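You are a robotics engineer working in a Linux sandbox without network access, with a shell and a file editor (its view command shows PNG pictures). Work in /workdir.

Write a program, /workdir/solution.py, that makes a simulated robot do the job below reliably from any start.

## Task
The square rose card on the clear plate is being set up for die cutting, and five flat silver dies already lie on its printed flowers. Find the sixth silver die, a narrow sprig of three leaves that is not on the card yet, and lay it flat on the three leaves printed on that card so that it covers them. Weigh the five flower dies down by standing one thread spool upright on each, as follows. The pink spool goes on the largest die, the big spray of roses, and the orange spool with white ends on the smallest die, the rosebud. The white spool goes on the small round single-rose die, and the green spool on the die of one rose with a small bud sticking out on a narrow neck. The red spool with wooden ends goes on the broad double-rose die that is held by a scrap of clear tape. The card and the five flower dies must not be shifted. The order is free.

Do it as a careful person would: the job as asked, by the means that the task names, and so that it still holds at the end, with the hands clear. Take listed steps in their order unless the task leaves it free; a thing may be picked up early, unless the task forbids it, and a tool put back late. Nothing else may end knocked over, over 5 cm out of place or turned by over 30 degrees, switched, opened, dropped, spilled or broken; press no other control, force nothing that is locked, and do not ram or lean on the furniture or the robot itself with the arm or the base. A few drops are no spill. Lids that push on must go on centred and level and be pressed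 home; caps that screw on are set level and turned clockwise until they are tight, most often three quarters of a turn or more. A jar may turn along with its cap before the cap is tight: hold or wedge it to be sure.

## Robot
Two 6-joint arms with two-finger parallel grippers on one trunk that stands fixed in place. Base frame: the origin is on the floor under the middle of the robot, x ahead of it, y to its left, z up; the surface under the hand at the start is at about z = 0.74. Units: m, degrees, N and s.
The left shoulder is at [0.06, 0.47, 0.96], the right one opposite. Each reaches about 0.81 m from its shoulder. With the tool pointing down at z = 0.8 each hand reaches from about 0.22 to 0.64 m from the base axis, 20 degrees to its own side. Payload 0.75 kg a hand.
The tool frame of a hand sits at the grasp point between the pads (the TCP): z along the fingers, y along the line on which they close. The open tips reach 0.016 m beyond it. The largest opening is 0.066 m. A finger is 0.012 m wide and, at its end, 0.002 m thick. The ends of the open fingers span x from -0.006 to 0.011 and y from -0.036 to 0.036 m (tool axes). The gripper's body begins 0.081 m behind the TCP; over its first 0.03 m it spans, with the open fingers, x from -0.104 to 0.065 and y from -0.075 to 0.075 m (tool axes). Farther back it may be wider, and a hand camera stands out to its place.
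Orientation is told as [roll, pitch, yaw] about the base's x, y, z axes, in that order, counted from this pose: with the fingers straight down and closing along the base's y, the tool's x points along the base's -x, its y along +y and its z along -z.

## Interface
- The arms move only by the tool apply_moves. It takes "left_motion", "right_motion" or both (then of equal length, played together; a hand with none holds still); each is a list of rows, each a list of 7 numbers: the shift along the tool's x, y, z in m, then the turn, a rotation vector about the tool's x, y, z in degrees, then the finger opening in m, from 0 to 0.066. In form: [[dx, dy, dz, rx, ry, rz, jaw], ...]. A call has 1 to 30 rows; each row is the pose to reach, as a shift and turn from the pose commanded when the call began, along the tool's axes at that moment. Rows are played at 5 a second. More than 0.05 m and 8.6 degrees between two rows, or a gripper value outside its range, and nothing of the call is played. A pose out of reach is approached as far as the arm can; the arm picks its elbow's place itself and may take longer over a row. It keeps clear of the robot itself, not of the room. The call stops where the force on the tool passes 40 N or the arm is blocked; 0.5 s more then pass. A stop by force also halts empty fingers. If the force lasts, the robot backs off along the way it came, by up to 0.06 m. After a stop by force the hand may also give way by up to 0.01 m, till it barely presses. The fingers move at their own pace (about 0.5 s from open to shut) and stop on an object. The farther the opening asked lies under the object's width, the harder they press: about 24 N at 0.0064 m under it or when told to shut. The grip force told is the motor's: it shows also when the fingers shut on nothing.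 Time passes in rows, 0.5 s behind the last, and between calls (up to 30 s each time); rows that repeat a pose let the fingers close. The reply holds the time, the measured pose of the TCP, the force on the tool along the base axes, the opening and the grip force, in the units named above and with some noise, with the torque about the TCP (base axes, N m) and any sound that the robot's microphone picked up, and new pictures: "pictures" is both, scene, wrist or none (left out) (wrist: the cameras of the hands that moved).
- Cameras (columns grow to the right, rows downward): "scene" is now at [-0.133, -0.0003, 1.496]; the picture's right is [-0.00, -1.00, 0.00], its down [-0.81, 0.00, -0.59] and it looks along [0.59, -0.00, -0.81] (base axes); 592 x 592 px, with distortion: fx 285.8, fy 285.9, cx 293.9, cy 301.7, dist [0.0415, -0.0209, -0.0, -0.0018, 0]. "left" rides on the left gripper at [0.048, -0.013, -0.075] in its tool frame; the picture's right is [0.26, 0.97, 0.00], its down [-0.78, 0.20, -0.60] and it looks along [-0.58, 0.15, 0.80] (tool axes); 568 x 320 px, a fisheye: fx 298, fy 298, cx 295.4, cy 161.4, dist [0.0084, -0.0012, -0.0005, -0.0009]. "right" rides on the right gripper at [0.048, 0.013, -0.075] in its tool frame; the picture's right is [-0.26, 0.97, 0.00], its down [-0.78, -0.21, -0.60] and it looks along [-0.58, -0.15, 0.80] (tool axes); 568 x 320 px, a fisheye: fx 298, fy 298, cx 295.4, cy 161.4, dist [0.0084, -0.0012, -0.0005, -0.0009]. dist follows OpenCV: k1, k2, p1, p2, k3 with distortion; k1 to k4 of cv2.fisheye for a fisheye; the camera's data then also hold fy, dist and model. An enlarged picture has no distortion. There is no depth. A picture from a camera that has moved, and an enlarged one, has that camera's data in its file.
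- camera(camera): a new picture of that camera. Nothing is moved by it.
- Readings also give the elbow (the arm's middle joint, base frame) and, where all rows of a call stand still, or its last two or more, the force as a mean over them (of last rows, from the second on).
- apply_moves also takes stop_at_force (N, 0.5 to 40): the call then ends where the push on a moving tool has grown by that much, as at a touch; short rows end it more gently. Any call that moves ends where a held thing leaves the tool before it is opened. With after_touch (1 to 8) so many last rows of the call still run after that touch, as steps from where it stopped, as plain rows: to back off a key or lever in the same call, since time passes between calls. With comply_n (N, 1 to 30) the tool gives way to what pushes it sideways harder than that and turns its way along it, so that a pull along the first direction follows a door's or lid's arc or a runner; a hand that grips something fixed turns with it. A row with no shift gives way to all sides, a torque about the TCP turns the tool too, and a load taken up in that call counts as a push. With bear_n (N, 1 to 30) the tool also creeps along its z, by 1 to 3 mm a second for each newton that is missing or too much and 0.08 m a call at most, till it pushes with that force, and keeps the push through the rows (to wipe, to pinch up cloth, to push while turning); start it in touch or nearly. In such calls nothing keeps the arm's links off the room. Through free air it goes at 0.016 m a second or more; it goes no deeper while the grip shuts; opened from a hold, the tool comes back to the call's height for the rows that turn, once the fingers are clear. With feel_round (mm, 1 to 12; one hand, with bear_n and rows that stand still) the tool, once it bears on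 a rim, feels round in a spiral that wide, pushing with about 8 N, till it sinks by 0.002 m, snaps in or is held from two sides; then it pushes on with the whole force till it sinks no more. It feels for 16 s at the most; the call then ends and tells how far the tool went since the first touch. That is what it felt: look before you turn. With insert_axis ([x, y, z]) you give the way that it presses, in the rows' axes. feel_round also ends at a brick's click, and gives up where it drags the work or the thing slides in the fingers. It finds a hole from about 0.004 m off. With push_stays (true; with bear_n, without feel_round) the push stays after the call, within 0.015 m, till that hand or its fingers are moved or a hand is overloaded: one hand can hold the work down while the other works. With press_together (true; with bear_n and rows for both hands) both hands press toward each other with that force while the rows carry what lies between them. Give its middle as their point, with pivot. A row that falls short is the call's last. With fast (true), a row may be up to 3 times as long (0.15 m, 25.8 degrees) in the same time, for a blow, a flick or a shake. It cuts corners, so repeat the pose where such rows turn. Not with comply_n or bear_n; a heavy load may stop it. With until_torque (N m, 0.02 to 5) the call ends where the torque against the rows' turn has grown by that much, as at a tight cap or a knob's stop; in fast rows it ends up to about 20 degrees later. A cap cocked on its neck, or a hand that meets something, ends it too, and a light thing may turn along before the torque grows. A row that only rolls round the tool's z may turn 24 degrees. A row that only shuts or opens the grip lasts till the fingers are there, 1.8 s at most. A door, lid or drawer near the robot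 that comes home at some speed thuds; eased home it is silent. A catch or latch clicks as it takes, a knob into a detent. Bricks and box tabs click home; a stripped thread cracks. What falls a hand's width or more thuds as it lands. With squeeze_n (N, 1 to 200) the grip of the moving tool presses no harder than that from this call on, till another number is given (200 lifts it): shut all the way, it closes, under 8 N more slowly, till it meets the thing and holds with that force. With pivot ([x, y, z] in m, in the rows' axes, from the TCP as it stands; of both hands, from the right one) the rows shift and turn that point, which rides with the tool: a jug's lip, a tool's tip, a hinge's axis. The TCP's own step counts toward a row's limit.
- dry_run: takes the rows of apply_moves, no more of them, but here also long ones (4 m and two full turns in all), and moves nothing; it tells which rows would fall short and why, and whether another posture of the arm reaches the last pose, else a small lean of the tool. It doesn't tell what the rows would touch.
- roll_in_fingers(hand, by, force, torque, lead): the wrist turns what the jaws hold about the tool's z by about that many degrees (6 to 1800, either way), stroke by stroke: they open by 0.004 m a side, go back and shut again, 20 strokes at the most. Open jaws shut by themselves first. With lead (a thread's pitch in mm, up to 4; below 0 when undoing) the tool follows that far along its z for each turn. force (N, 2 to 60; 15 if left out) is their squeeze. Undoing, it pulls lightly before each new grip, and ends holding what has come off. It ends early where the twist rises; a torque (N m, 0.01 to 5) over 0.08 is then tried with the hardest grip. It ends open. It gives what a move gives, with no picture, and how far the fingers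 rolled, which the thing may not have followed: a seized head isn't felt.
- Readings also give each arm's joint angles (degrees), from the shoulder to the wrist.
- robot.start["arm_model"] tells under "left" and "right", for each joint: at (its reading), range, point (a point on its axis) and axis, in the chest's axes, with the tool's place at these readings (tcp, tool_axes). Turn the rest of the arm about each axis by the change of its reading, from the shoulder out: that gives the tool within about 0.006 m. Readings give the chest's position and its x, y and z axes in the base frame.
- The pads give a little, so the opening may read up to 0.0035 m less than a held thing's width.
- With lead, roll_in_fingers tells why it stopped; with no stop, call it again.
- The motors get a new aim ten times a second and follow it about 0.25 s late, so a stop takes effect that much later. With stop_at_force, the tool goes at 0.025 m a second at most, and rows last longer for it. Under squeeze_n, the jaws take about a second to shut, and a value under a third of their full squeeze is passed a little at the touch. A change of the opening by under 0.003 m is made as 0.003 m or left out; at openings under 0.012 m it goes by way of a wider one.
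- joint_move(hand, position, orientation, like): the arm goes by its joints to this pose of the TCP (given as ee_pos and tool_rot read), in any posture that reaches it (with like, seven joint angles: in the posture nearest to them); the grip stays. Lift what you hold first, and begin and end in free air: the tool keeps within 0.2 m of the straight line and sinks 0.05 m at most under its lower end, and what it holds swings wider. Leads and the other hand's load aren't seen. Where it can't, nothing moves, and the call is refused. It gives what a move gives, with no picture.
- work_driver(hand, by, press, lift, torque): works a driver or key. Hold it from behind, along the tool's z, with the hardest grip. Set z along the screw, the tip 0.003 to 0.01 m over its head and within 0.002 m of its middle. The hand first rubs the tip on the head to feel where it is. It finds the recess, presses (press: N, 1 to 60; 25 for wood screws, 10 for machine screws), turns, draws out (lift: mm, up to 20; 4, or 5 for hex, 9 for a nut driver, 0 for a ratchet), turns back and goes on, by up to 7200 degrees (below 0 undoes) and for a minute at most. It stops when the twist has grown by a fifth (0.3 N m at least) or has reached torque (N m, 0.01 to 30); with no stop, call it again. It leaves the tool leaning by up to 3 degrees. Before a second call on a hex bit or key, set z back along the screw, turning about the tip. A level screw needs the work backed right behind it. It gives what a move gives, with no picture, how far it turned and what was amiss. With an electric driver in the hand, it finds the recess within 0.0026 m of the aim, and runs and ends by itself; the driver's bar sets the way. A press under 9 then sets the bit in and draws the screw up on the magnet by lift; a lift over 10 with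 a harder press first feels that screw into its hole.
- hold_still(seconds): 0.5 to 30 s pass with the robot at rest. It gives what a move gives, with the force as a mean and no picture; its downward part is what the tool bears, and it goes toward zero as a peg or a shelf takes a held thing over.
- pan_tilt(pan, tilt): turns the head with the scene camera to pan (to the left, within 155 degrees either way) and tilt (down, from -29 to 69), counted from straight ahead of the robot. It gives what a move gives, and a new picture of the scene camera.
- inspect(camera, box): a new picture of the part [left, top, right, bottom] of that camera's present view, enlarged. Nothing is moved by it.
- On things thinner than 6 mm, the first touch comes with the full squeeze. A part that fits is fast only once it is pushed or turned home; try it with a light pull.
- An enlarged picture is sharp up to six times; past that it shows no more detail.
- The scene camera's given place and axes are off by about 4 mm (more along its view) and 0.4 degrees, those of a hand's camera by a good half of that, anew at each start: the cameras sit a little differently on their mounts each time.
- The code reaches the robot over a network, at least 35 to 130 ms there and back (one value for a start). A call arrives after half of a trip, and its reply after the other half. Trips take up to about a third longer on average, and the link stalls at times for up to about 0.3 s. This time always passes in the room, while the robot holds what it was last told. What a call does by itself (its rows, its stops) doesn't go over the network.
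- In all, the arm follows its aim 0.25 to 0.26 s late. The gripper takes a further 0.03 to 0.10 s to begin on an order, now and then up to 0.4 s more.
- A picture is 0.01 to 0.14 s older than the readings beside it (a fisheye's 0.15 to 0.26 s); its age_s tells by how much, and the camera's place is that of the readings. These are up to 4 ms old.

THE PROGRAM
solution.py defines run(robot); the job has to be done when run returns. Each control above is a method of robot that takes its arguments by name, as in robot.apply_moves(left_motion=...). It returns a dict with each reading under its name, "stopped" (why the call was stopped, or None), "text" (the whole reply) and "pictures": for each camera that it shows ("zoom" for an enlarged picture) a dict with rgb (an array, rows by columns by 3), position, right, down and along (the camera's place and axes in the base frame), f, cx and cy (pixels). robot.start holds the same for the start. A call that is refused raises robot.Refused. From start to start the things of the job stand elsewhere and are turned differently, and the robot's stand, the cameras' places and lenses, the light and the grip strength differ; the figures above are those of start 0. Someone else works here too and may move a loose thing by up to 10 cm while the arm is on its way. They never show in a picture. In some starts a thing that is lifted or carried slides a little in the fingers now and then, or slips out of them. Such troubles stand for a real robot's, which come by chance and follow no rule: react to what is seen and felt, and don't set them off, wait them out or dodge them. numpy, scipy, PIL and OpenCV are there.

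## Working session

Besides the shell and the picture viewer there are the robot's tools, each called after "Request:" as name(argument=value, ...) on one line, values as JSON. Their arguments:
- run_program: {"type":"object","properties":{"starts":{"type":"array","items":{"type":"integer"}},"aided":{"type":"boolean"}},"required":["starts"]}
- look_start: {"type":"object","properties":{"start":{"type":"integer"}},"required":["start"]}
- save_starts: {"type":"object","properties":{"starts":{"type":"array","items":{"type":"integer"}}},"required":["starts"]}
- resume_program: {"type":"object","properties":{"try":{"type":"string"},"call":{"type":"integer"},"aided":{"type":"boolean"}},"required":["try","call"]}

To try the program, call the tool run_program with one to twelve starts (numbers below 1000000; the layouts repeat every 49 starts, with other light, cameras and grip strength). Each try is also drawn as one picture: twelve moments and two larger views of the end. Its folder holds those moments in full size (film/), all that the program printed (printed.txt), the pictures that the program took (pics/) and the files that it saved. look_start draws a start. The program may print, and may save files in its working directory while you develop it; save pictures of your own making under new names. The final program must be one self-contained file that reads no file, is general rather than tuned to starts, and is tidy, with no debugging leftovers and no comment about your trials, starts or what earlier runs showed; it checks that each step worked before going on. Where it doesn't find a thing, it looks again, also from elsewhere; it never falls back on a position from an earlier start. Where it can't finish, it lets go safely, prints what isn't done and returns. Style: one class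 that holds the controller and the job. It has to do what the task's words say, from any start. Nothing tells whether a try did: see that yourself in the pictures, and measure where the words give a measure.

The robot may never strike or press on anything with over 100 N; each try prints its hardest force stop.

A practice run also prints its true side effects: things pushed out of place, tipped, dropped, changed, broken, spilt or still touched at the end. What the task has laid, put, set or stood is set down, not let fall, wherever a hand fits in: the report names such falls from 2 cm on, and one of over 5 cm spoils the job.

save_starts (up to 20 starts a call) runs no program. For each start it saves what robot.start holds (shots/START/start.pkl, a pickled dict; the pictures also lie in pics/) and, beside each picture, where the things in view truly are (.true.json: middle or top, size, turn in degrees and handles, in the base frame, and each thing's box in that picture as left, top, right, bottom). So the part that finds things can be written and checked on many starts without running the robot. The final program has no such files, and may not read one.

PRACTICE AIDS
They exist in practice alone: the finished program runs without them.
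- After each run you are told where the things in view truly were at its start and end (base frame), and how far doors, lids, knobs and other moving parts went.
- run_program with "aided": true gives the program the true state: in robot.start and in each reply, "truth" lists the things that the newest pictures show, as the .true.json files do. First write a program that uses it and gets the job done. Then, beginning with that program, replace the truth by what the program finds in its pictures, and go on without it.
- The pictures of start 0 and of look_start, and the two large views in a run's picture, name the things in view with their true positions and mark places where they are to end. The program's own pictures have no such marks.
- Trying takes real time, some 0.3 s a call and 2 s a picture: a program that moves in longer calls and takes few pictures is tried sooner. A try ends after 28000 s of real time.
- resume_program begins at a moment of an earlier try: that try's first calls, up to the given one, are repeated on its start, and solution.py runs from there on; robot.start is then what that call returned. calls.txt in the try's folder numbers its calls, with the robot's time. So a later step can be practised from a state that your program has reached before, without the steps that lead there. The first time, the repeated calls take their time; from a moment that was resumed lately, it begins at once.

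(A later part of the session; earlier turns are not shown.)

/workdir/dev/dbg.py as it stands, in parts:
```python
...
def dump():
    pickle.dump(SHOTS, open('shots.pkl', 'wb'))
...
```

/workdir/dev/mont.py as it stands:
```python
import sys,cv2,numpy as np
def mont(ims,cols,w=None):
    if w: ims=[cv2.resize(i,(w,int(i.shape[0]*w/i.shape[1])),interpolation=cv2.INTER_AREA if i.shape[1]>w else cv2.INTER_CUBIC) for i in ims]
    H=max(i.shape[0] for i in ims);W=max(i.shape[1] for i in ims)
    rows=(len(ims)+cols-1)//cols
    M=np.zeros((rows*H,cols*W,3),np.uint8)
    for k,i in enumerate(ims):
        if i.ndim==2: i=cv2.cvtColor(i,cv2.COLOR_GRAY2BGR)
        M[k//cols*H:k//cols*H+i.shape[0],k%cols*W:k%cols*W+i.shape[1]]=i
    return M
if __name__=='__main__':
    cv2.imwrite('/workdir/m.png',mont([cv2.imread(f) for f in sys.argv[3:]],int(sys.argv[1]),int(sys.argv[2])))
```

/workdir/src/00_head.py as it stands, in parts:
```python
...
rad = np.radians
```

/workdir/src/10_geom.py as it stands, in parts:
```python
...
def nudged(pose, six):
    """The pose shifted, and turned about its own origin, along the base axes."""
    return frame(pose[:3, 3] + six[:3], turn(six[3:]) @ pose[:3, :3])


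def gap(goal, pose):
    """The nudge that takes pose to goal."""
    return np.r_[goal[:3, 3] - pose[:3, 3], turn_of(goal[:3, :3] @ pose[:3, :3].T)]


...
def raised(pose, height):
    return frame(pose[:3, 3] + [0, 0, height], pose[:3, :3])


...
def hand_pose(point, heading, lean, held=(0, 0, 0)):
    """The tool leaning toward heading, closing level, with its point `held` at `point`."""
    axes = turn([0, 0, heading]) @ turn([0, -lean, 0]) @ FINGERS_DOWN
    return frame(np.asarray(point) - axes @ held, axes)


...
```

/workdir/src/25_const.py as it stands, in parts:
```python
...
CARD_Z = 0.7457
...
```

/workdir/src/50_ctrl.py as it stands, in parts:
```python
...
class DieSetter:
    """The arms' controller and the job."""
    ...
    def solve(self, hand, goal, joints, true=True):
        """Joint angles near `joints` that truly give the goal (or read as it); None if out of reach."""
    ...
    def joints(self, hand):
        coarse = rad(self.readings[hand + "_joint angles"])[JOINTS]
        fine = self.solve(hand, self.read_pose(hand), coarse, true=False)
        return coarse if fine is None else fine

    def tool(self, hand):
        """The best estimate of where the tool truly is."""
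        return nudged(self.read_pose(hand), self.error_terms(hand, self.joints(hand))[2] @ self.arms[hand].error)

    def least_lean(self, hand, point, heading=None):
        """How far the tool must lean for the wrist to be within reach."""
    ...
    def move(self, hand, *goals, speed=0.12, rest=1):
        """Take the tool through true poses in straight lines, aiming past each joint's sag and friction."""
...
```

```bash
cd /workdir; ls; ls src dev runs; cat build.sh; wc -l src/*.py dev/*.py; cat src/00_head.py src/10_geom.py src/25_const.py
```

```text
__pycache__
build.sh
dev
m.png
pics
runs
shots
solution.py
src
start0
tab.py
dev:
all.py
cardmap.py
cardmap2.py
cardmap3.py
cards.npy
dbg.py
e1.py
e2.py
e3.py
e4.py
finger.pkl
leaf.npy
leaf0.npy
lib.py
mont.py
obs.pkl
ov.py
polys.pkl
show.py
t1.py
t10.py
t11.py
t2.py
t3.py
t4.py
t5.py
t6.py
t7.py
t8.py
t9.py
vis.py

runs:
002_start1
005_start0
006_start0
007_start0
007_start1
007_start15
007_start2
007_start3
007_start8
008_start0
008_start2
008_start4
008_start5
009_start0

src:
00_head.py
10_geom.py
20_shapes.py
25_const.py
30_vision.py
50_ctrl.py
#!/bin/bash
cd /workdir; cat src/*.py "$@" > solution.py; python3 -m py_compile solution.py
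   15 src/00_head.py
   88 src/10_geom.py
   53 src/20_shapes.py
   16 src/25_const.py
  213 src/30_vision.py
  214 src/50_ctrl.py
    8 dev/all.py
   19 dev/cardmap.py
   40 dev/cardmap2.py
   24 dev/cardmap3.py
   18 dev/dbg.py
   22 dev/e1.py
   26 dev/e2.py
   30 dev/e3.py
   44 dev/e4.py
   88 dev/lib.py
   12 dev/mont.py
   29 dev/ov.py
   14 dev/show.py
   13 dev/t1.py
   27 dev/t10.py
   33 dev/t11.py
   16 dev/t2.py
   22 dev/t3.py
   29 dev/t4.py
   10 dev/t5.py
   64 dev/t6.py
   12 dev/t7.py
   11 dev/t8.py
   21 dev/t9.py
  119 dev/vis.py
 1350 total
"""Lay the leaf die on the card's printed leaves and stand a thread spool on each flower die.

The scene camera finds the things roughly. The hand cameras then fit outline models to the edges
in their pictures, which tells where the fingers truly are and what they hold.
Poses are 4x4 matrices, twists are [shift, rotation vector]; units are m and rad unless named.
"""
from types import SimpleNamespace

import cv2
import numpy as np
from numpy.linalg import inv, norm
from scipy.spatial.transform import Rotation

cv2.setNumThreads(1)
rad = np.radians


# ---------------------------------------------------------------- geometry

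def frame(position, axes=None):
    pose = np.eye(4)
    pose[:3, 3] = position
    if axes is not None:
        pose[:3, :3] = axes
    return pose


def turn(vector):
    return cv2.Rodrigues(np.asarray(vector, float))[0]


def turn_of(axes):
    return Rotation.from_matrix(axes).as_rotvec()


def twist(six):
    return frame(six[:3], turn(six[3:]))


def twist_of(pose):
    return np.r_[pose[:3, 3], turn_of(pose[:3, :3])]


def nudged(pose, six):
    """The pose shifted, and turned about its own origin, along the base axes."""
    return frame(pose[:3, 3] + six[:3], turn(six[3:]) @ pose[:3, :3])


def gap(goal, pose):
    """The nudge that takes pose to goal."""
    return np.r_[goal[:3, 3] - pose[:3, 3], turn_of(goal[:3, :3] @ pose[:3, :3].T)]


def adjoint(pose):
    axes = pose[:3, :3]
    matrix = np.kron(np.eye(2), axes)
    matrix[:3, 3:] = np.cross(np.eye(3), pose[:3, 3]) @ axes
    return matrix


def apply(pose, points):
    return np.asarray(points) @ pose[:3, :3].T + pose[:3, 3]


def flat(position, yaw=0.0):
    return frame(position, turn([0, 0, yaw]))


def yaw_of(pose):
    return np.arctan2(pose[1, 0], pose[0, 0])


def wrap(angle):
    return (angle + np.pi) % (2 * np.pi) - np.pi


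def raised(pose, height):
    return frame(pose[:3, 3] + [0, 0, height], pose[:3, :3])


def spread(shift, angle):
    """Covariance of a twist from its standard deviations (one or three of each)."""
    return np.diag(np.r_[np.broadcast_to(shift, 3), np.broadcast_to(angle, 3)] ** 2)


FINGERS_DOWN = np.diag([-1.0, 1.0, -1.0])


def hand_pose(point, heading, lean, held=(0, 0, 0)):
    """The tool leaning toward heading, closing level, with its point `held` at `point`."""
    axes = turn([0, 0, heading]) @ turn([0, -lean, 0]) @ FINGERS_DOWN
    return frame(np.asarray(point) - axes @ held, axes)


def outline(text):
    """A counter-clockwise polygon in m from pairs in mm."""
    points = np.array([pair.split(",") for pair in text.split()], float) / 1000
    return points if cv2.contourArea(np.float32(points), True) > 0 else points[::-1]


def centroid(polygon):
    moments = cv2.moments(np.float32(polygon * 1000))
    return np.array([moments["m10"], moments["m01"]]) / moments["m00"] / 1000

TABLE_Z = 0.740
CARD_Z = 0.7457
CARD_HALF = 0.0762
DIE_THICK = 0.0008
LEAF_ON_CARD = flat([0.0384, -0.0555, 0], rad(-0.3))
LID_RADIUS, LID_Z = 0.0255, 0.836
SPOOL_RADIUS, SPOOL_HEIGHT = 0.014, 0.043

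# The shut finger's silhouette in the tool frame: outer edge, the tip's two corners, far edge.
FINGER = np.array([[12.7, 11.5, -4.1], [9.0, 0.15, 17.4], [-1.1, -0.1, 16.7], [-13.6, 3.3, -18.5]]) / 1000
OPEN = 0.066
HANDS = ("left", "right")
JOINTS = [0, 1, 3, 4, 5, 6]
WRIST_TO_TCP = 0.2
WRIST_REACH = 0.594
```

```bash
cd /workdir; cat src/30_vision.py; cut -c1-160 src/20_shapes.py | head -40
```

```text
# ---------------------------------------------------------------- pictures and outline models
# A model maps the thing's pose in the camera to edge points, their tangents and their kinds.

EDGE, TO_PINK, TO_LIGHT = range(3)


def camera_pose(picture):
    return frame(picture["position"], np.array([picture["right"], picture["down"], picture["along"]]).T)


def pixels(picture, points):
    """Where points given in the camera's frame show in the picture."""
    x, y, z = np.moveaxis(points, -1, 0)
    k = picture.get("dist")
    if picture.get("model") == "fisheye":
        radius = np.maximum(np.hypot(x, y), 1e-9)
        angle = np.arctan2(radius, z)
        scale = angle * np.polyval([*k[::-1], 1], angle ** 2) / radius
        x, y = x * scale, y * scale
    else:
        x, y = x / np.maximum(z, 1e-3), y / np.maximum(z, 1e-3)
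        if k is not None:
            r2 = x * x + y * y
            scale = 1 + r2 * (k[0] + r2 * (k[1] + r2 * k[4]))
            x, y = (x * scale + 2 * k[2] * x * y + k[3] * (r2 + 2 * x * x),
                    y * scale + 2 * k[3] * x * y + k[2] * (r2 + 2 * y * y))
    return np.stack([picture["cx"] + picture["f"] * x, picture["cy"] + picture.get("fy", picture["f"]) * y], -1)


def sample(image, where):
    return cv2.remap(image, np.ascontiguousarray(where, np.float32), None, cv2.INTER_LINEAR)


def make_view(picture, camera):
    """A picture with its camera's pose and the channels in which edges are sought."""
    rgb = cv2.GaussianBlur(picture["rgb"].astype(np.float32), (0, 0), 0.8)
    log = np.log(rgb + 0.08 * np.percentile(rgb.max(2), 85) + 1)
    return SimpleNamespace(picture=picture, camera=camera, rgb=rgb, log=log, light=log.mean(2),
                           pink=(log[..., 0] + log[..., 2]) / 2 - log[..., 1],
                           free=np.ones(rgb.shape[:2], np.uint8), fields={})


def hide(view, points, margin=3):
    """Leave out of the view whatever the hull of these world points covers."""
    local = apply(inv(view.camera), points)
    if local[:, 2].min() > 0.005:
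        hull = cv2.convexHull(np.int32(np.clip(pixels(view.picture, local), -9999, 9999)))
        cv2.fillConvexPoly(view.free, hull, 0)
        cv2.polylines(view.free, [hull], True, 0, 2 * margin + 1)
        view.fields.clear()


def edge_field(view, kind, blur):
    """Edge directions (doubled where the side does not matter), spread over `blur` pixels."""
    if (kind, blur) not in view.fields:
        if blur:
            field = cv2.GaussianBlur(edge_field(view, kind, 0), (0, 0), blur) * np.hypot(blur, 1.2) / 1.2
        else:
            image = cv2.GaussianBlur(view.pink, (0, 0), 0.8) if kind == TO_PINK else view.light
            gx, gy = (cv2.Sobel(image, cv2.CV_32F, *d, scale=1 / 8) for d in ((1, 0), (0, 1)))
            power = gx * gx + gy * gy
            if kind == EDGE:
                field = np.dstack([gx * gx - gy * gy, 2 * gx * gy]) * (view.free / (power + 0.02 ** 2))[..., None]
            else:
                field = np.dstack([gx, gy]) * (view.free * np.sqrt(power) / (power + 0.04 ** 2))[..., None]
        view.fields[kind, blur] = field.astype(np.float32)
    return view.fields[kind, blur]


def project_edges(view, pose, points, tangents):
    """Pixels, unit normals and pixels per metre of edge points of a thing at `pose` in the camera."""
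    local = apply(pose, points)
    where = pixels(view.picture, local)
    along = (pixels(view.picture, local + 1e-4 * tangents @ pose[:3, :3].T) - where) / 1e-4
    scale = np.maximum(norm(along, axis=-1), 1e-6)
    return where, np.stack([along[..., 1], -along[..., 0]], -1) / scale[..., None], scale


def pixel_jacobian(view, pose, points, where):
    return np.stack([(pixels(view.picture, apply(pose @ twist(step), points)) - where) / 1e-4
                     for step in 1e-4 * np.eye(6)], -1)


def edge_score(view, where, normals, kinds, blur):
    """Mean agreement with the picture's edges of each row of placed edge points."""
    doubled = np.stack([normals[..., 0] ** 2 - normals[..., 1] ** 2, 2 * normals[..., 0] * normals[..., 1]], -1)
    total = 0
    for kind in set(kinds):
        chosen = kinds == kind
        wanted = (doubled if kind == EDGE else normals)[..., chosen, :]
        total = total + (sample(edge_field(view, kind, blur), where[:, chosen]) * wanted).sum((1, 2))
    return total / len(kinds)


def is_free(view, where, border=4):
    height, width = view.free.shape
    inside = np.all((where > border) & (where < [width - 1 - border, height - 1 - border]), -1)
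    column, row = np.clip(np.round(where), 0, [width - 1, height - 1]).astype(int).T
    return inside & (view.free[row, column] > 0)


def search(view, pose, model, cov, count=300, tries=900):
    """The twist within `cov` that best lays the model on the edges, by sampling from coarse to fine."""
    random = np.random.default_rng(0)
    points, tangents, kinds = model(pose)
    where, _, scale = project_edges(view, pose, points, tangents)
    weight = np.minimum(scale, 2 * np.median(scale)) * np.where(is_free(view, where, -10), 1, 0.02)
    chosen = np.searchsorted(np.cumsum(weight) / weight.sum(), (np.arange(count) + 0.5) / count)
    points, tangents, kinds = points[chosen], tangents[chosen], kinds[chosen]
    mean, scatter, precision = np.zeros(6), cov, inv(cov)
    for blur in (8, 6, 4, 3, 2, 1.3):
        anchor = mean
        where, normals, _ = project_edges(view, pose @ twist(anchor), points, tangents)
        slope = pixel_jacobian(view, pose @ twist(anchor), points, where).reshape(-1, 6)
        for _ in range(2):
            guesses = random.standard_normal((tries, 6)) @ np.linalg.cholesky(scatter).T + mean
            guesses[0] = mean
            placed = where + ((guesses - anchor) @ slope.T).reshape(tries, -1, 2)
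            score = 400 * edge_score(view, placed, normals, kinds, blur) - (guesses @ precision * guesses).sum(1)
            best = guesses[np.argsort(-score)[:tries // 25]]
            mean, scatter = best[:tries // 80].mean(0), 1.6 * np.cov(best.T) + 0.06 * scatter
    return mean


def nearest_edges(view, where, normals, kinds, reach):
    """Offset along each normal to the strongest edge within reach, and that edge's strength."""
    steps = np.arange(-reach - 3, reach + 3.01, 0.5)
    line = where[:, None] + steps[None, :, None] * normals[:, None]
    side = np.c_[-normals[:, 1], normals[:, 0]][:, None]
    light, pink = (sum(sample(image, line + k * side) for k in (-1, 0, 1)) / 3 for image in (view.light, view.pink))
    rise = (light[:, 8:-4] - light[:, 4:-8]) / 2
    groove = np.maximum(light[:, 9:-3] + light[:, 3:-9] - 2 * light[:, 6:-6], 0) * 0.58
    strength = np.choose(kinds[:, None], [np.hypot(rise, groove), (pink[:, 8:-4] - pink[:, 4:-8]) / 2, rise])
    peak = np.clip(strength.argmax(1), 1, strength.shape[1] - 2)
    before, at, after = (strength[np.arange(len(peak)), peak + k] for k in (-1, 0, 1))
    offset = steps[6:-6][peak] + 0.25 * np.clip((before - after) / np.minimum(before + after - 2 * at, -1e-9), -1, 1)
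    return offset, np.where((at >= before) & (at >= after) & (at > 0.008), at, 0)


def fit(view, guess, model, cov, seek=True):
    """Fit a model whose world pose is about `guess`, within the covariance `cov` of its own twist.

    Gives the pose, the twist to it, the picture's information on that twist, and the share and
    number of visible edge points that lie on an edge.
    """
    start, precision = inv(view.camera) @ guess, inv(cov)
    shift = search(view, start, model, cov) if seek else np.zeros(6)
    for reach in (4, 3, 2, 2):
        pose = start @ twist(shift)
        points, tangents, kinds = model(pose)
        where, normals, scale = project_edges(view, pose, points, tangents)
        seen = is_free(view, where)
        if seen.sum() < 10:
            return SimpleNamespace(pose=guess, twist=np.zeros(6), info=np.zeros((6, 6)), share=0.0, count=0)
        points, kinds, where, normals, scale = (a[seen] for a in (points, kinds, where, normals, scale))
        offset, strength = nearest_edges(view, where, normals, kinds, reach)
        slope = np.einsum("ni,nij->nj", normals, pixel_jacobian(view, pose, points, where))
        trust = strength ** 2 / (strength ** 2 + 0.02 ** 2) * np.minimum(1, scale / np.median(scale))
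        trust *= min(1, 60 / max(trust.sum(), 1)) / 0.5 ** 2
        step = np.zeros(6)
        for _ in range(6):
            miss = offset - slope @ step
            weight = trust / (1 + (miss / (0.35 * reach)) ** 2) ** 2
            info = slope.T @ (slope * weight[:, None])
            step = np.linalg.solve(info + precision, slope.T @ (weight * offset) - precision @ shift)
        shift = twist_of(twist(shift) @ twist(step))
    good = (strength > 0) & (np.abs(miss) < 1)
    return SimpleNamespace(pose=guess @ twist(shift), twist=shift, info=info, share=good.mean(), count=good.sum())


def plate_model(parts, spacing):
    """Flat shapes given as (polygon, kind, thickness). An edge that faces the camera shows its wall."""
    rows = []
    for polygon, kind, thickness in parts:
        for a, b in zip(polygon, np.roll(polygon, -1, 0)):
            count = max(1, round(norm(b - a) / spacing))
            rows += [[*(a + (b - a) * (k + 0.5) / count), thickness, *((a - b) / norm(b - a)), 0, kind]
                     for k in range(count)]
    points, tangents, kinds = np.split(np.array(rows), [3, 6], 1)

    def model(pose):
        facing = np.cross(tangents, inv(pose)[:3, 3] - points)[:, 2] > 0
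        return points * np.where(facing[:, None], [1, 1, 0.5], 1), tangents, kinds.ravel().astype(int)
    return model


def circle(radius, count=48):
    angle = (np.arange(count) + 0.5) * 2 * np.pi / count
    return radius * np.c_[np.cos(angle), np.sin(angle)]


def finger_corners(opening, side):
    return (FINGER + [0, opening / 2, 0]) * [1, side, 1]


def finger_model(opening):
    points, tangents = [], []
    for side in (-1, 1):
        corners = finger_corners(opening, side)
        for a, b, count, end in zip(corners, corners[1:], (14, 8, 20), (0.06, 0.15, 0.06)):
            points.append(np.linspace(a + end * (b - a), b - end * (b - a), count))
            tangents.append(np.tile(side * (a - b) / norm(b - a), (count, 1)))
    points, tangents = np.vstack(points), np.vstack(tangents)
    return lambda pose: (points, tangents, np.full(len(points), TO_LIGHT))


CARD_BORDER = CARD_HALF * np.array([[1, 1], [-1, 1], [-1, -1], [1, -1]])
CARD_PARTS = [(CARD_BORDER, TO_PINK, 0)] + [(die, EDGE, DIE_THICK) for die in FLOWER_DIES.values()]
CARD_MODEL = plate_model(CARD_PARTS + [(leaf, EDGE, 0) for leaf in PRINTED_LEAVES], 0.0015)
LEAF_MODEL = plate_model([(LEAF_DIE, EDGE, DIE_THICK)], 0.0007)
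LID_MODEL = plate_model([(circle(LID_RADIUS, 120), EDGE, 0)], 0.002)


# Outlines in mm: of the flower dies and the print about the card's middle, of the leaf die about its own.
FLOWER_DIES = {
    "rose spray": outline("""
        18.9,12.9 17.7,4.3 13.7,2.3 13.3,0.5 19.3,-0.5 20.7,-2.9 16.1,-7.5 10.5,-8.9 10.5,-10.5
        19.3,-12.1 27.3,-12.5 28.7,-15.1 27.7,-19.1 29.9,-22.7 32.7,-24.1 32.3,-26.5 28.3,-27.3
        23.3,-25.5 19.9,-25.9 15.3,-19.1 10.3,-14.1 4.3,-12.5 -1.7,-7.9 -2.9,-8.5 -3.1,-12.1
        -4.9,-12.7 -7.7,-9.1 -11.3,-8.1 -9.1,-12.1 -7.9,-22.1 -8.9,-27.1 -13.5,-32.9 -17.1,-29.7
        -21.1,-27.7 -23.7,-21.1 -24.3,-12.5 -26.3,-12.9 -27.5,-15.5 -33.7,-17.7 -38.7,-19.9
        -40.1,-16.1 -39.7,-8.1 -36.3,-2.1 -30.1,2.3 -42.7,13.9 -50.7,15.1 -54.3,13.9 -54.7,17.9
        -57.7,21.9 -59.1,32.9 -62.3,30.7 -70.9,29.5 -70.3,39.9 -72.1,48.9 -70.1,56.9 -62.1,61.9
        -67.7,71.3 -66.3,72.3 -58.3,63.9 -56.3,59.9 -55.5,53.9 -48.7,55.1 -42.7,53.9 -36.7,50.9
        -35.7,60.9 -32.3,65.5 -25.7,67.1 -21.1,65.5 -19.9,54.3 -13.9,54.3 -13.7,60.7 -10.7,61.5
        -9.7,54.5 -3.1,51.9 -0.1,48.9 0.1,45.5 -2.1,43.5 -0.1,33.1 6.3,32.3 17.3,19.9"""),
    "double rose": outline("""
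        71.7,33.9 69.9,25.9 65.7,22.9 62.7,15.9 56.3,14.3 46.9,16.3 42.9,15.3 37.7,18.7 34.9,29.1
        33.9,20.9 31.7,19.7 30.3,21.3 29.9,26.3 24.9,25.5 16.9,32.5 15.9,36.3 11.7,40.5 6.9,39.9
        4.7,42.3 4.3,56.9 8.3,62.3 14.9,64.3 17.3,68.3 25.7,69.5 28.3,71.3 31.3,69.9 34.9,71.5
        40.3,68.9 48.3,68.3 52.3,66.3 54.7,61.9 54.9,52.3 60.3,51.5 65.3,47.5 67.7,41.3 70.3,38.9"""),
    "single rose": outline("""
        71.1,-15.3 67.9,-22.5 61.3,-26.7 57.3,-27.1 51.3,-32.5 47.7,-31.3 45.5,-34.3 43.3,-32.5
        43.7,-29.5 40.7,-23.1 38.1,-22.5 34.1,-16.1 32.7,-9.1 36.5,-5.7 38.3,0.9 51.3,7.5 57.3,6.7
        62.3,2.9 68.9,-8.1 67.9,-12.1"""),
    "rose and bud": outline("""
        -12.7,-53.1 -13.7,-58.1 -16.3,-62.1 -16.9,-67.1 -21.7,-70.1 -29.7,-70.7 -34.3,-73.3
        -39.7,-73.1 -42.3,-71.3 -44.3,-73.5 -47.1,-70.7 -50.7,-70.7 -57.1,-66.1 -61.7,-65.1
        -65.3,-57.7 -64.3,-50.1 -60.3,-44.1 -59.7,-39.7 -53.5,-38.9 -53.5,-37.1 -68.7,-36.9
        -73.1,-32.5 -73.7,-21.7 -70.7,-20.1 -69.1,-15.7 -62.3,-13.1 -59.7,-8.9 -51.7,-9.5
        -45.1,-14.1 -43.9,-23.7 -38.3,-24.3 -37.5,-26.5 -39.7,-28.1 -46.3,-28.7 -46.7,-31.3
        -27.1,-29.5 -23.1,-37.1 -19.1,-47.7 -15.1,-48.9"""),
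    "rosebud": outline("""
        18.7,-42.1 16.7,-44.5 16.1,-48.1 13.3,-48.9 13.3,-53.1 10.3,-56.7 3.9,-59.1 3.7,-63.1
        1.3,-64.1 -0.1,-59.1 -6.7,-50.1 -8.5,-43.1 -8.1,-38.1 -2.7,-32.7 5.3,-32.1 12.3,-33.3
        17.3,-37.7"""),
}
PRINTED_LEAVES = [
    outline("""
        70.1,-38.3 67.7,-43.1 65.7,-48.5 61.3,-52.5 55.9,-53.7 49.9,-52.5 51.3,-48.1 53.7,-42.1
        58.5,-37.5 64.3,-36.5"""),
```

```bash
cd /workdir; cat src/50_ctrl.py; cat dev/dbg.py dev/e4.py dev/show.py
```

```text
class Trouble(Exception):
    """A step did not work."""


class DieSetter:
    """The arms' controller and the job."""

    def __init__(self, robot):
        self.robot = robot
        self.readings = robot.start
        self.arms = {hand: self.make_arm(hand) for hand in HANDS}
        self.card = None

    # ------------------------------------------------------------ arm model

    def make_arm(self, hand):
        start = self.robot.start
        model = start["arm_model"][hand]
        chest = frame(start["chest position"], np.array(start["chest axes"]).T)
        axes = np.array(model["axis"])[JOINTS] @ chest[:3, :3].T
        tool = chest @ frame(model["tcp"], Rotation.from_matrix(np.array(model["tool_axes"]).T).as_matrix())
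        points = apply(chest, np.array(model["point"])[JOINTS])
        # How the tool lies off its reading: joint zeros, wrist sag, tool twist, base twist, a local rest.
        deviations = np.r_[0.012, 0.003, 0.01, 0.03, 0.028, 0.02, 0.033, [0.0025] * 3, [0.003] * 3,
                           0.008, 0.008, 0.003, [0.01] * 3, [0.0014] * 3, [0.003] * 3]
        return SimpleNamespace(
            zero=rad(model["at"])[JOINTS], limits=rad(model["range"])[JOINTS], points=points,
            axes=axes / norm(axes, axis=1, keepdims=True), tool=tool, shoulder=points[1],
            command=self.read_pose(hand), opening=OPEN, band=np.zeros((2, 6)),
            mount=inv(self.read_pose(hand)) @ camera_pose(start["pictures"][hand]),
            error=np.zeros(25), cov=np.diag(deviations ** 2), local=np.diag(deviations[19:] ** 2),
            fixed_at=rad(model["at"])[JOINTS])

    def forward(self, hand, joints):
        """The tool's pose as it would be read at these joint angles, and its Jacobian."""
        arm, pose, axes, points = self.arms[hand], np.eye(4), [], []
        for axis, point, angle in zip(arm.axes, arm.points, joints - arm.zero):
            axes.append(pose[:3, :3] @ axis)
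            points.append(apply(pose, point))
            rotation = turn(axis * angle)
            pose = pose @ frame(point - rotation @ point, rotation)
        pose = pose @ arm.tool
        return pose, np.vstack([np.cross(axes, pose[:3, 3] - np.array(points)).T, np.transpose(axes)])

    def error_terms(self, hand, joints):
        """The read pose, its Jacobian, and the map from the error's parameters to the tool's true nudge."""
        pose, jacobian = self.forward(hand, joints)
        kept = np.exp(-0.5 * (norm(joints - self.arms[hand].fixed_at) / 0.3) ** 2)
        terms = np.c_[jacobian, -jacobian[:, 4] * jacobian[2, 4], np.kron(np.eye(2), pose[:3, :3]),
                      adjoint(frame([0.5, 0, TABLE_Z] - pose[:3, 3])), kept * np.eye(6)]
        return pose, jacobian, terms

    def solve(self, hand, goal, joints, true=True):
        """Joint angles near `joints` that truly give the goal (or read as it); None if out of reach."""
        arm, weights = self.arms[hand], np.repeat([1, WRIST_TO_TCP], 3)
        for _ in range(30):
            pose, jacobian, terms = self.error_terms(hand, joints)
            miss = gap(goal, nudged(pose, terms @ arm.error * true)) * weights
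            if norm(miss) < 2e-5:
                return joints
            jacobian = jacobian * weights[:, None]
            step = np.linalg.solve(jacobian.T @ jacobian + 1e-5 * np.eye(6), jacobian.T @ miss)
            joints = np.clip(joints + step * min(1, 0.4 / np.abs(step).max()), *arm.limits.T)
            joints[2] = max(joints[2], rad(16))
        return None

    def read_pose(self, hand):
        axes = Rotation.from_euler("xyz", self.readings[hand + "_tool_rot"], degrees=True).as_matrix()
        return frame(self.readings[hand + "_ee_pos"], axes @ FINGERS_DOWN)

    def joints(self, hand):
        coarse = rad(self.readings[hand + "_joint angles"])[JOINTS]
        fine = self.solve(hand, self.read_pose(hand), coarse, true=False)
        return coarse if fine is None else fine

    def tool(self, hand):
        """The best estimate of where the tool truly is."""
        return nudged(self.read_pose(hand), self.error_terms(hand, self.joints(hand))[2] @ self.arms[hand].error)

    def least_lean(self, hand, point, heading=None):
        """How far the tool must lean for the wrist to be within reach."""
        out = np.asarray(point) - self.arms[hand].shoulder
        heading = np.arctan2(out[1], out[0]) if heading is None else heading
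        leans = rad(np.arange(0, 91))
        fingers = np.c_[np.sin(leans) * np.cos(heading), np.sin(leans) * np.sin(heading), -np.cos(leans)]
        reached = norm(out - WRIST_TO_TCP * fingers, axis=1) < WRIST_REACH
        return leans[reached.argmax()] if reached.any() else np.pi / 2

    def outward(self, hand, point):
        out = np.asarray(point)[:2] - self.arms[hand].shoulder[:2]
        return np.arctan2(out[1], out[0])

    # ------------------------------------------------------------ moving

    def friction_band(self, hand, joints):
        """How far a joint's aim must lie from it to keep it moving backward (row 0) or forward (row 1)."""
        pose = self.forward(hand, joints)[0]
        lever = norm((pose[:3, 3] - WRIST_TO_TCP * pose[:3, 2] - self.arms[hand].shoulder)[:2]) - 0.38
        return rad([[-0.19, -2.2 - 3.6 * lever, -0.95, -0.15, -0.32, -0.19],
                    [0.19, 0.05 - 2.7 * lever, 0.12, 0.15, 0.28, 0.26]]) + self.arms[hand].band

    def play(self, hand, aims, **options):
        """Send poses as rows, in as many calls as they need."""
        arm = self.arms[hand]
        poses, last = [], arm.command
        for aim in aims:
            step = gap(aim, last)
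            count = int(max(norm(step[:3]) / 0.045, norm(step[3:]) / rad(8))) + 1
            poses += [nudged(last, step * (k + 1) / count) for k in range(count)]
            last = aim
        for first in range(0, len(poses), 30):
            steps = [twist_of(inv(arm.command) @ pose) for pose in poses[first:first + 30]]
            rows = [[*map(float, step[:3]), *map(float, np.degrees(step[3:])), arm.opening] for step in steps]
            self.readings = self.robot.apply_moves(**{hand + "_motion": rows}, **options)
            arm.command = poses[first:first + 30][-1]
            if self.readings["stopped"]:
                arm.command = self.read_pose(hand)
                raise Trouble(f"the {hand} arm was stopped: {self.readings['stopped']}")

    def move(self, hand, *goals, speed=0.12, rest=1):
        """Take the tool through true poses in straight lines, aiming past each joint's sag and friction."""
        arm = self.arms[hand]
        joints = began = self.joints(hand)
        aimed = self.solve(hand, arm.command, joints, true=False)
        lead = (joints if aimed is None else aimed) - joints
        here, path = self.tool(hand), []
        for goal in goals:
            step = gap(goal, here)
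            count = int(max(norm(step[:3]), norm(step[3:]) * 0.2) / (speed * 0.2)) + 1
            shares = np.arange(1, count + 1) / count
            if goal is goals[-1] and count > 1:
                shares = 1 - np.linspace(1, 0, count + 3)[1:] ** 1.6
            for share in shares:
                joints = self.solve(hand, nudged(here, step * share), joints)
                if joints is None:
                    raise Trouble(f"the {hand} arm cannot reach {np.round(goal[:3, 3], 3)}")
                path.append(joints)
            here = goal
        aims, last = [], began
        for joints in path:
            moving = np.abs(joints - last) > rad(0.03)
            side = (joints > last).astype(int)
            lead = np.where(moving, self.friction_band(hand, joints)[side, range(6)], lead)
            if not aims:
                aims.append(self.forward(hand, last + lead)[0])
            aims.append(self.forward(hand, joints + lead)[0])
            last = np.where(moving, joints, last)
        self.play(hand, aims + aims[-1:] * rest)

    def grip(self, hand, opening, rows=4, **options):
        self.arms[hand].opening = float(opening)
        self.play(hand, [self.arms[hand].command] * rows, **options)
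        return self.readings[hand + "_opening"]

    # ------------------------------------------------------------ seeing

    def zoom(self, camera, point, size, pose):
        """An enlarged picture, `size` pixels wide, round a world point; `pose` is the camera's."""
        picture = self.robot.start["pictures"][camera]
        height, width = picture["rgb"].shape[:2]
        size = int(min(size, height))
        corner = np.clip(pixels(picture, apply(inv(pose), point)) - size / 2, 0, [width - size, height - size])
        left, top = map(int, corner)
        return self.robot.inspect(camera=camera, box=[left, top, left + size, top + size])

    def hand_view(self, hand, point=None, size=200, fingers=False):
        """A new picture of the hand's camera, enlarged round a point if one is given."""
        arm = self.arms[hand]
        if point is None:
            reply = self.robot.camera(camera=hand)
        else:
            reply = self.zoom(hand, point, size, self.tool(hand) @ arm.mount)
        self.readings = reply
        tool = self.tool(hand)
        view = make_view(next(iter(reply["pictures"].values())), tool @ arm.mount)
        for side in () if fingers else (-1, 1):
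            outer, near, far, back = finger_corners(self.readings[hand + "_opening"], side)
            wedge = [near, far, near + 3 * (outer - near), far + 1.9 * (back - far), [0.0, side * 0.07, -0.04]]
            hide(view, apply(tool, wedge), 3 if point is None else 6)
        return view

    def find_mount(self, hand):
        """Measure where the camera sits from how it sees its own fingers."""
        arm, total, shift = self.arms[hand], np.zeros((6, 6)), np.zeros(6)
        cov = spread(0.004, 0.004)
        for opening in (0.03, OPEN):
            self.grip(hand, opening)
            view = self.hand_view(hand, fingers=True)
            found = fit(view, self.tool(hand), finger_model(self.readings[hand + "_opening"]), cov)
            if found.share > 0.6:
                total += found.info + inv(cov)
                shift += (found.info + inv(cov)) @ found.twist
        if not total.any():
            raise Trouble(f"the {hand} camera does not see its fingers")
        arm.mount = inv(twist(np.linalg.solve(total, shift))) @ arm.mount

    def fix_on_card(self, hand, view, model=CARD_MODEL):
        """Correct the arm's error model, and the view's camera pose, by the card in the view."""
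        arm, joints = self.arms[hand], self.joints(hand)
        kept = np.exp(-0.5 * (norm(joints - arm.fixed_at) / 0.3) ** 2)
        fade = np.r_[np.ones(19), np.full(6, kept)]
        arm.error, arm.cov, arm.fixed_at = arm.error * fade, arm.cov * np.outer(fade, fade), joints
        arm.cov[19:, 19:] += (1 - kept ** 2) * arm.local + spread(0.0002, 0.001)
        terms = adjoint(inv(self.card) @ frame(self.tool(hand)[:3, 3])) @ self.error_terms(hand, joints)[2]
        cov = 3 * terms @ arm.cov @ terms.T
        found = fit(view, self.card, model, cov)
        if found.share < 0.5 or found.count < 80:
            return False
        arm.cov = inv(inv(arm.cov) + terms.T @ found.info @ terms)
        arm.error = arm.error - arm.cov @ terms.T @ (found.info + inv(cov)) @ found.twist
        view.camera = self.tool(hand) @ arm.mount
        return True


import pickle, time
np.set_printoptions(precision=2, suppress=True, linewidth=170)
_fit = fit
SHOTS = []
def fit(view, guess, model, cov, seek=True):
    t0 = time.process_time(); r = _fit(view, guess, model, cov, seek)
    name = {id(CARD_MODEL): 'card', id(LEAF_MODEL): 'leaf', id(LID_MODEL): 'lid'}.get(id(model), 'other')
    O = inv(view.camera) @ r.pose
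    SHOTS.append(dict(name=name, pic=view.picture, camera=view.camera.copy(), guess=guess, cov=cov, pose=r.pose, free=view.free.copy(), uv=pixels(view.picture, apply(O, model(O)[0])), share=r.share))
    sd = np.sqrt(np.diag(inv(r.info + inv(cov))))
    print('   fit#%d %s share %.2f n %d d' % (len(SHOTS) - 1, name, r.share, r.count), r.twist[:3] * 1000, np.degrees(r.twist[3:]), 'sd', sd[:3] * 1000, 'at', r.pose[:3, 3] * 1000, 'yaw %.1f' % np.degrees(yaw_of(r.pose)), '%.2fs' % (time.process_time() - t0))
    return r
def dump():
    pickle.dump(SHOTS, open('shots.pkl', 'wb'))
def true_of(reply, name):
    return [t for t in reply.get('truth', []) if t['name'].startswith(name)]
def run(robot):
    j=DieSetter(robot); h='right'
    def rep(tag,G):
        e=gap(G,j.tool(h)); t=true_of(j.readings,'leaf trio')
        print(tag,'t',j.readings['t'],'miss',e[:3]*1000,np.degrees(e[3:]),'jaw',j.readings[h+'_opening'],[(x['centre'],x['yaw'],x['tilt']) for x in t])
    def go(tag,G,n=1,**k):
        for i in range(n): j.move(h,G,**k); rep(tag,G)
    try:
        pr=np.array(true_of(robot.start,'leaves')[0]['top']); c=pr+[-0.0364,0.0568,0]; c[2]=CARD_Z
        j.card=flat(c,rad(-2)); leaf=flat([pr[0]-0.004,pr[1]-0.195,LID_Z])
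        j.move('left',hand_pose([0.3,0.35,1.0],0,0),speed=0.2)
        p=c+[-0.07,-0.07,0.13]; go('view',hand_pose(p,rad(45),j.least_lean(h,p)),speed=0.2)
        j.find_mount(h); j.fix_on_card(h,j.hand_view(h))
        p=c+[-0.03,-0.1,0.1]; go('view',hand_pose(p,rad(55),max(rad(15),j.least_lean(h,p))),2); j.fix_on_card(h,j.hand_view(h))
        TIP=FINGER[1]*[1,0,1]
        def see(leaf,s=0.004,y=0.03,size=200):
            v=j.hand_view(h,leaf[:3,3],size); r=fit(v,leaf,LEAF_MODEL,spread(s,[0.004,0.004,y])); return flat(r.pose[:3,3],yaw_of(r.pose)),v
        j.move(h,raised(j.tool(h),0.06))
        far=np.array([0.0318,0.0182,0]); ax=np.array([np.cos(rad(28)),np.sin(rad(28)),0]); lean=max(rad(8),j.least_lean(h,apply(leaf,far+0.01*ax)+[0,0,0.03],rad(28)))
        def pusher(d,z): return hand_pose(apply(leaf,far+d*ax)+[0,0,z],yaw_of(leaf)+rad(28),lean,TIP)
        go('above',pusher(-0.005,0.04)); leaf,v=see(leaf)
        lid=fit(v,leaf@frame([-0.001,0.001,0]),LID_MODEL,spread([0.003,0.003,0.0002],0.002)).pose
        j.grip(h,0.004,6)
        go('near',pusher(0.007,0.012),2); leaf,v=see(leaf,0.002)
        go('down',pusher(0.006,-0.003),3,speed=0.03); leaf,v=see(leaf,0.002)
        go('down',pusher(0.005,-0.003),1,speed=0.03)
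        go('push',pusher(-0.008,-0.003),2,speed=0.015)
        G=pusher(-0.004,0.03); leaf=leaf@frame(-0.009*ax); leaf,v=see(leaf,0.003,0.1)
        go('up',G,speed=0.05); leaf,v=see(leaf,0.002,0.05)
        pinch=np.array([-0.0219,-0.0104,0.0004]); goal=j.card@LEAF_ON_CARD
        lean=max(rad(15),j.least_lean(h,apply(goal,pinch)+[0,0,0.02],yaw_of(goal)+rad(45.9))+rad(2)); print('lean',np.degrees(lean))
        back=np.array([np.cos(rad(45.9)),np.sin(rad(45.9)),0])
        def pincher(z,hh=0.003): return hand_pose(apply(leaf,pinch-0.003*back)+[0,0,z-hh],yaw_of(leaf)+rad(45.9),lean,TIP)
        j.grip(h,0.03)
        go('over',pincher(0.02),1); leaf,v=see(leaf,0.002)
        go('over',pincher(0.008),2,speed=0.04); leaf,v=see(leaf,0.002)
        go('at',pincher(0),2,speed=0.02); leaf,v=see(leaf,0.001); go('at',pincher(0),1,speed=0.02)
        j.grip(h,0.02); j.grip(h,0,8,squeeze_n=10); rep('shut',pincher(0)); print(j.readings['right_grasp_force'])
        held=inv(j.tool(h))@leaf; leaf,v=see(leaf,0.001)
        go('lift',pincher(0.03),speed=0.04)
        v=j.hand_view(h,(j.tool(h)@held)[:3,3],200); r=fit(v,j.tool(h)@held,LEAF_MODEL,spread(0.001,[0.03,0.03,0.03])); rep('held',j.tool(h))
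        robot.inspect(camera='scene',box=[310,200,410,300])
        j.grip(h,0,25); rep('later',j.tool(h))
    finally: dump()
import sys,pickle,cv2,numpy as np
sys.path.insert(0,'/workdir/dev')
from mont import mont
def draw(s):
    im=s['pic']['rgb'][...,::-1].copy(); im=(255*(im/255.)**0.8).astype(np.uint8)
    im[s['free']==0,0]=90
    for u in s['uv'][::1 if s['name']!='card' else 2]:
        if np.abs(u).max()<3000: cv2.circle(im,tuple(np.int32(u*16)),8,(0,255,0),-1,cv2.LINE_AA,4)
    return im
if __name__=='__main__':
    S=pickle.load(open(sys.argv[1]+'/shots.pkl','rb')); ims=[]
    for i in sys.argv[4:]:
        im=draw(S[int(i)]); cv2.putText(im,i,(4,20),0,0.7,(0,255,255),2); ims.append(im)
    cv2.imwrite('/workdir/m.png',mont(ims,int(sys.argv[2]),int(sys.argv[3])))
```

```bash
cd /workdir; python3 - <<'E'
import re
s=open('src/50_ctrl.py').read()
s=s.replace("        self.readings = reply\n","")
open('src/50_ctrl.py','w').write(s)
E
cat > dev/e5.py <<'E'
def run(robot):
    j=DieSetter(robot); L=[]
    def go(tag,h,G,n=1,**k):
        for i in range(n):
            q0=j.joints(h); want=j.solve(h,G,q0); t0=j.readings['t']
            j.move(h,G,**k); q=j.joints(h); c=j.solve(h,j.arms[h].command,q,true=False); e=gap(G,j.tool(h))
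            print(tag,'dt %.1f'%(j.readings['t']-t0),'miss',e[:3]*1000,'\n   dq',np.degrees(want-q0),'err',np.degrees(want-q),'c-q',np.degrees(c-q))
            L.append((h,q0,want,q,c,k))
    c=np.array([0.489,0,CARD_Z])
    for h,s in (('right',1),('left',-1)):
        if s>0: j.move('left',hand_pose([0.3,0.35,1.0],0,0),speed=0.2)
        else: j.move('right',hand_pose([0.3,-0.35,1.0],0,0),speed=0.2)
        p=c+[-0.07,-0.07*s,0.17]; G=hand_pose(p,s*rad(45),j.least_lean(h,p)+0.05)
        go('view',h,G,3,speed=0.2)
        go('down',h,raised(G,-0.04),2,speed=0.1)
        go('down',h,raised(G,-0.06),2,speed=0.03)
        go('up',h,raised(G,-0.03),2,speed=0.05)
        G=raised(G,-0.03)
        for d in ([0.003,0,0],[0,0.003,0],[-0.002,-0.002,0],[0,0,-0.002],[0.001,0,0]):
            G=nudged(G,np.r_[d,0,0,0]); go('small',h,G,2,speed=0.03)
    pickle.dump(L,open('mv.pkl','wb'))
E
./build.sh dev/dbg.py dev/e5.py
```

```text
(no output)
```

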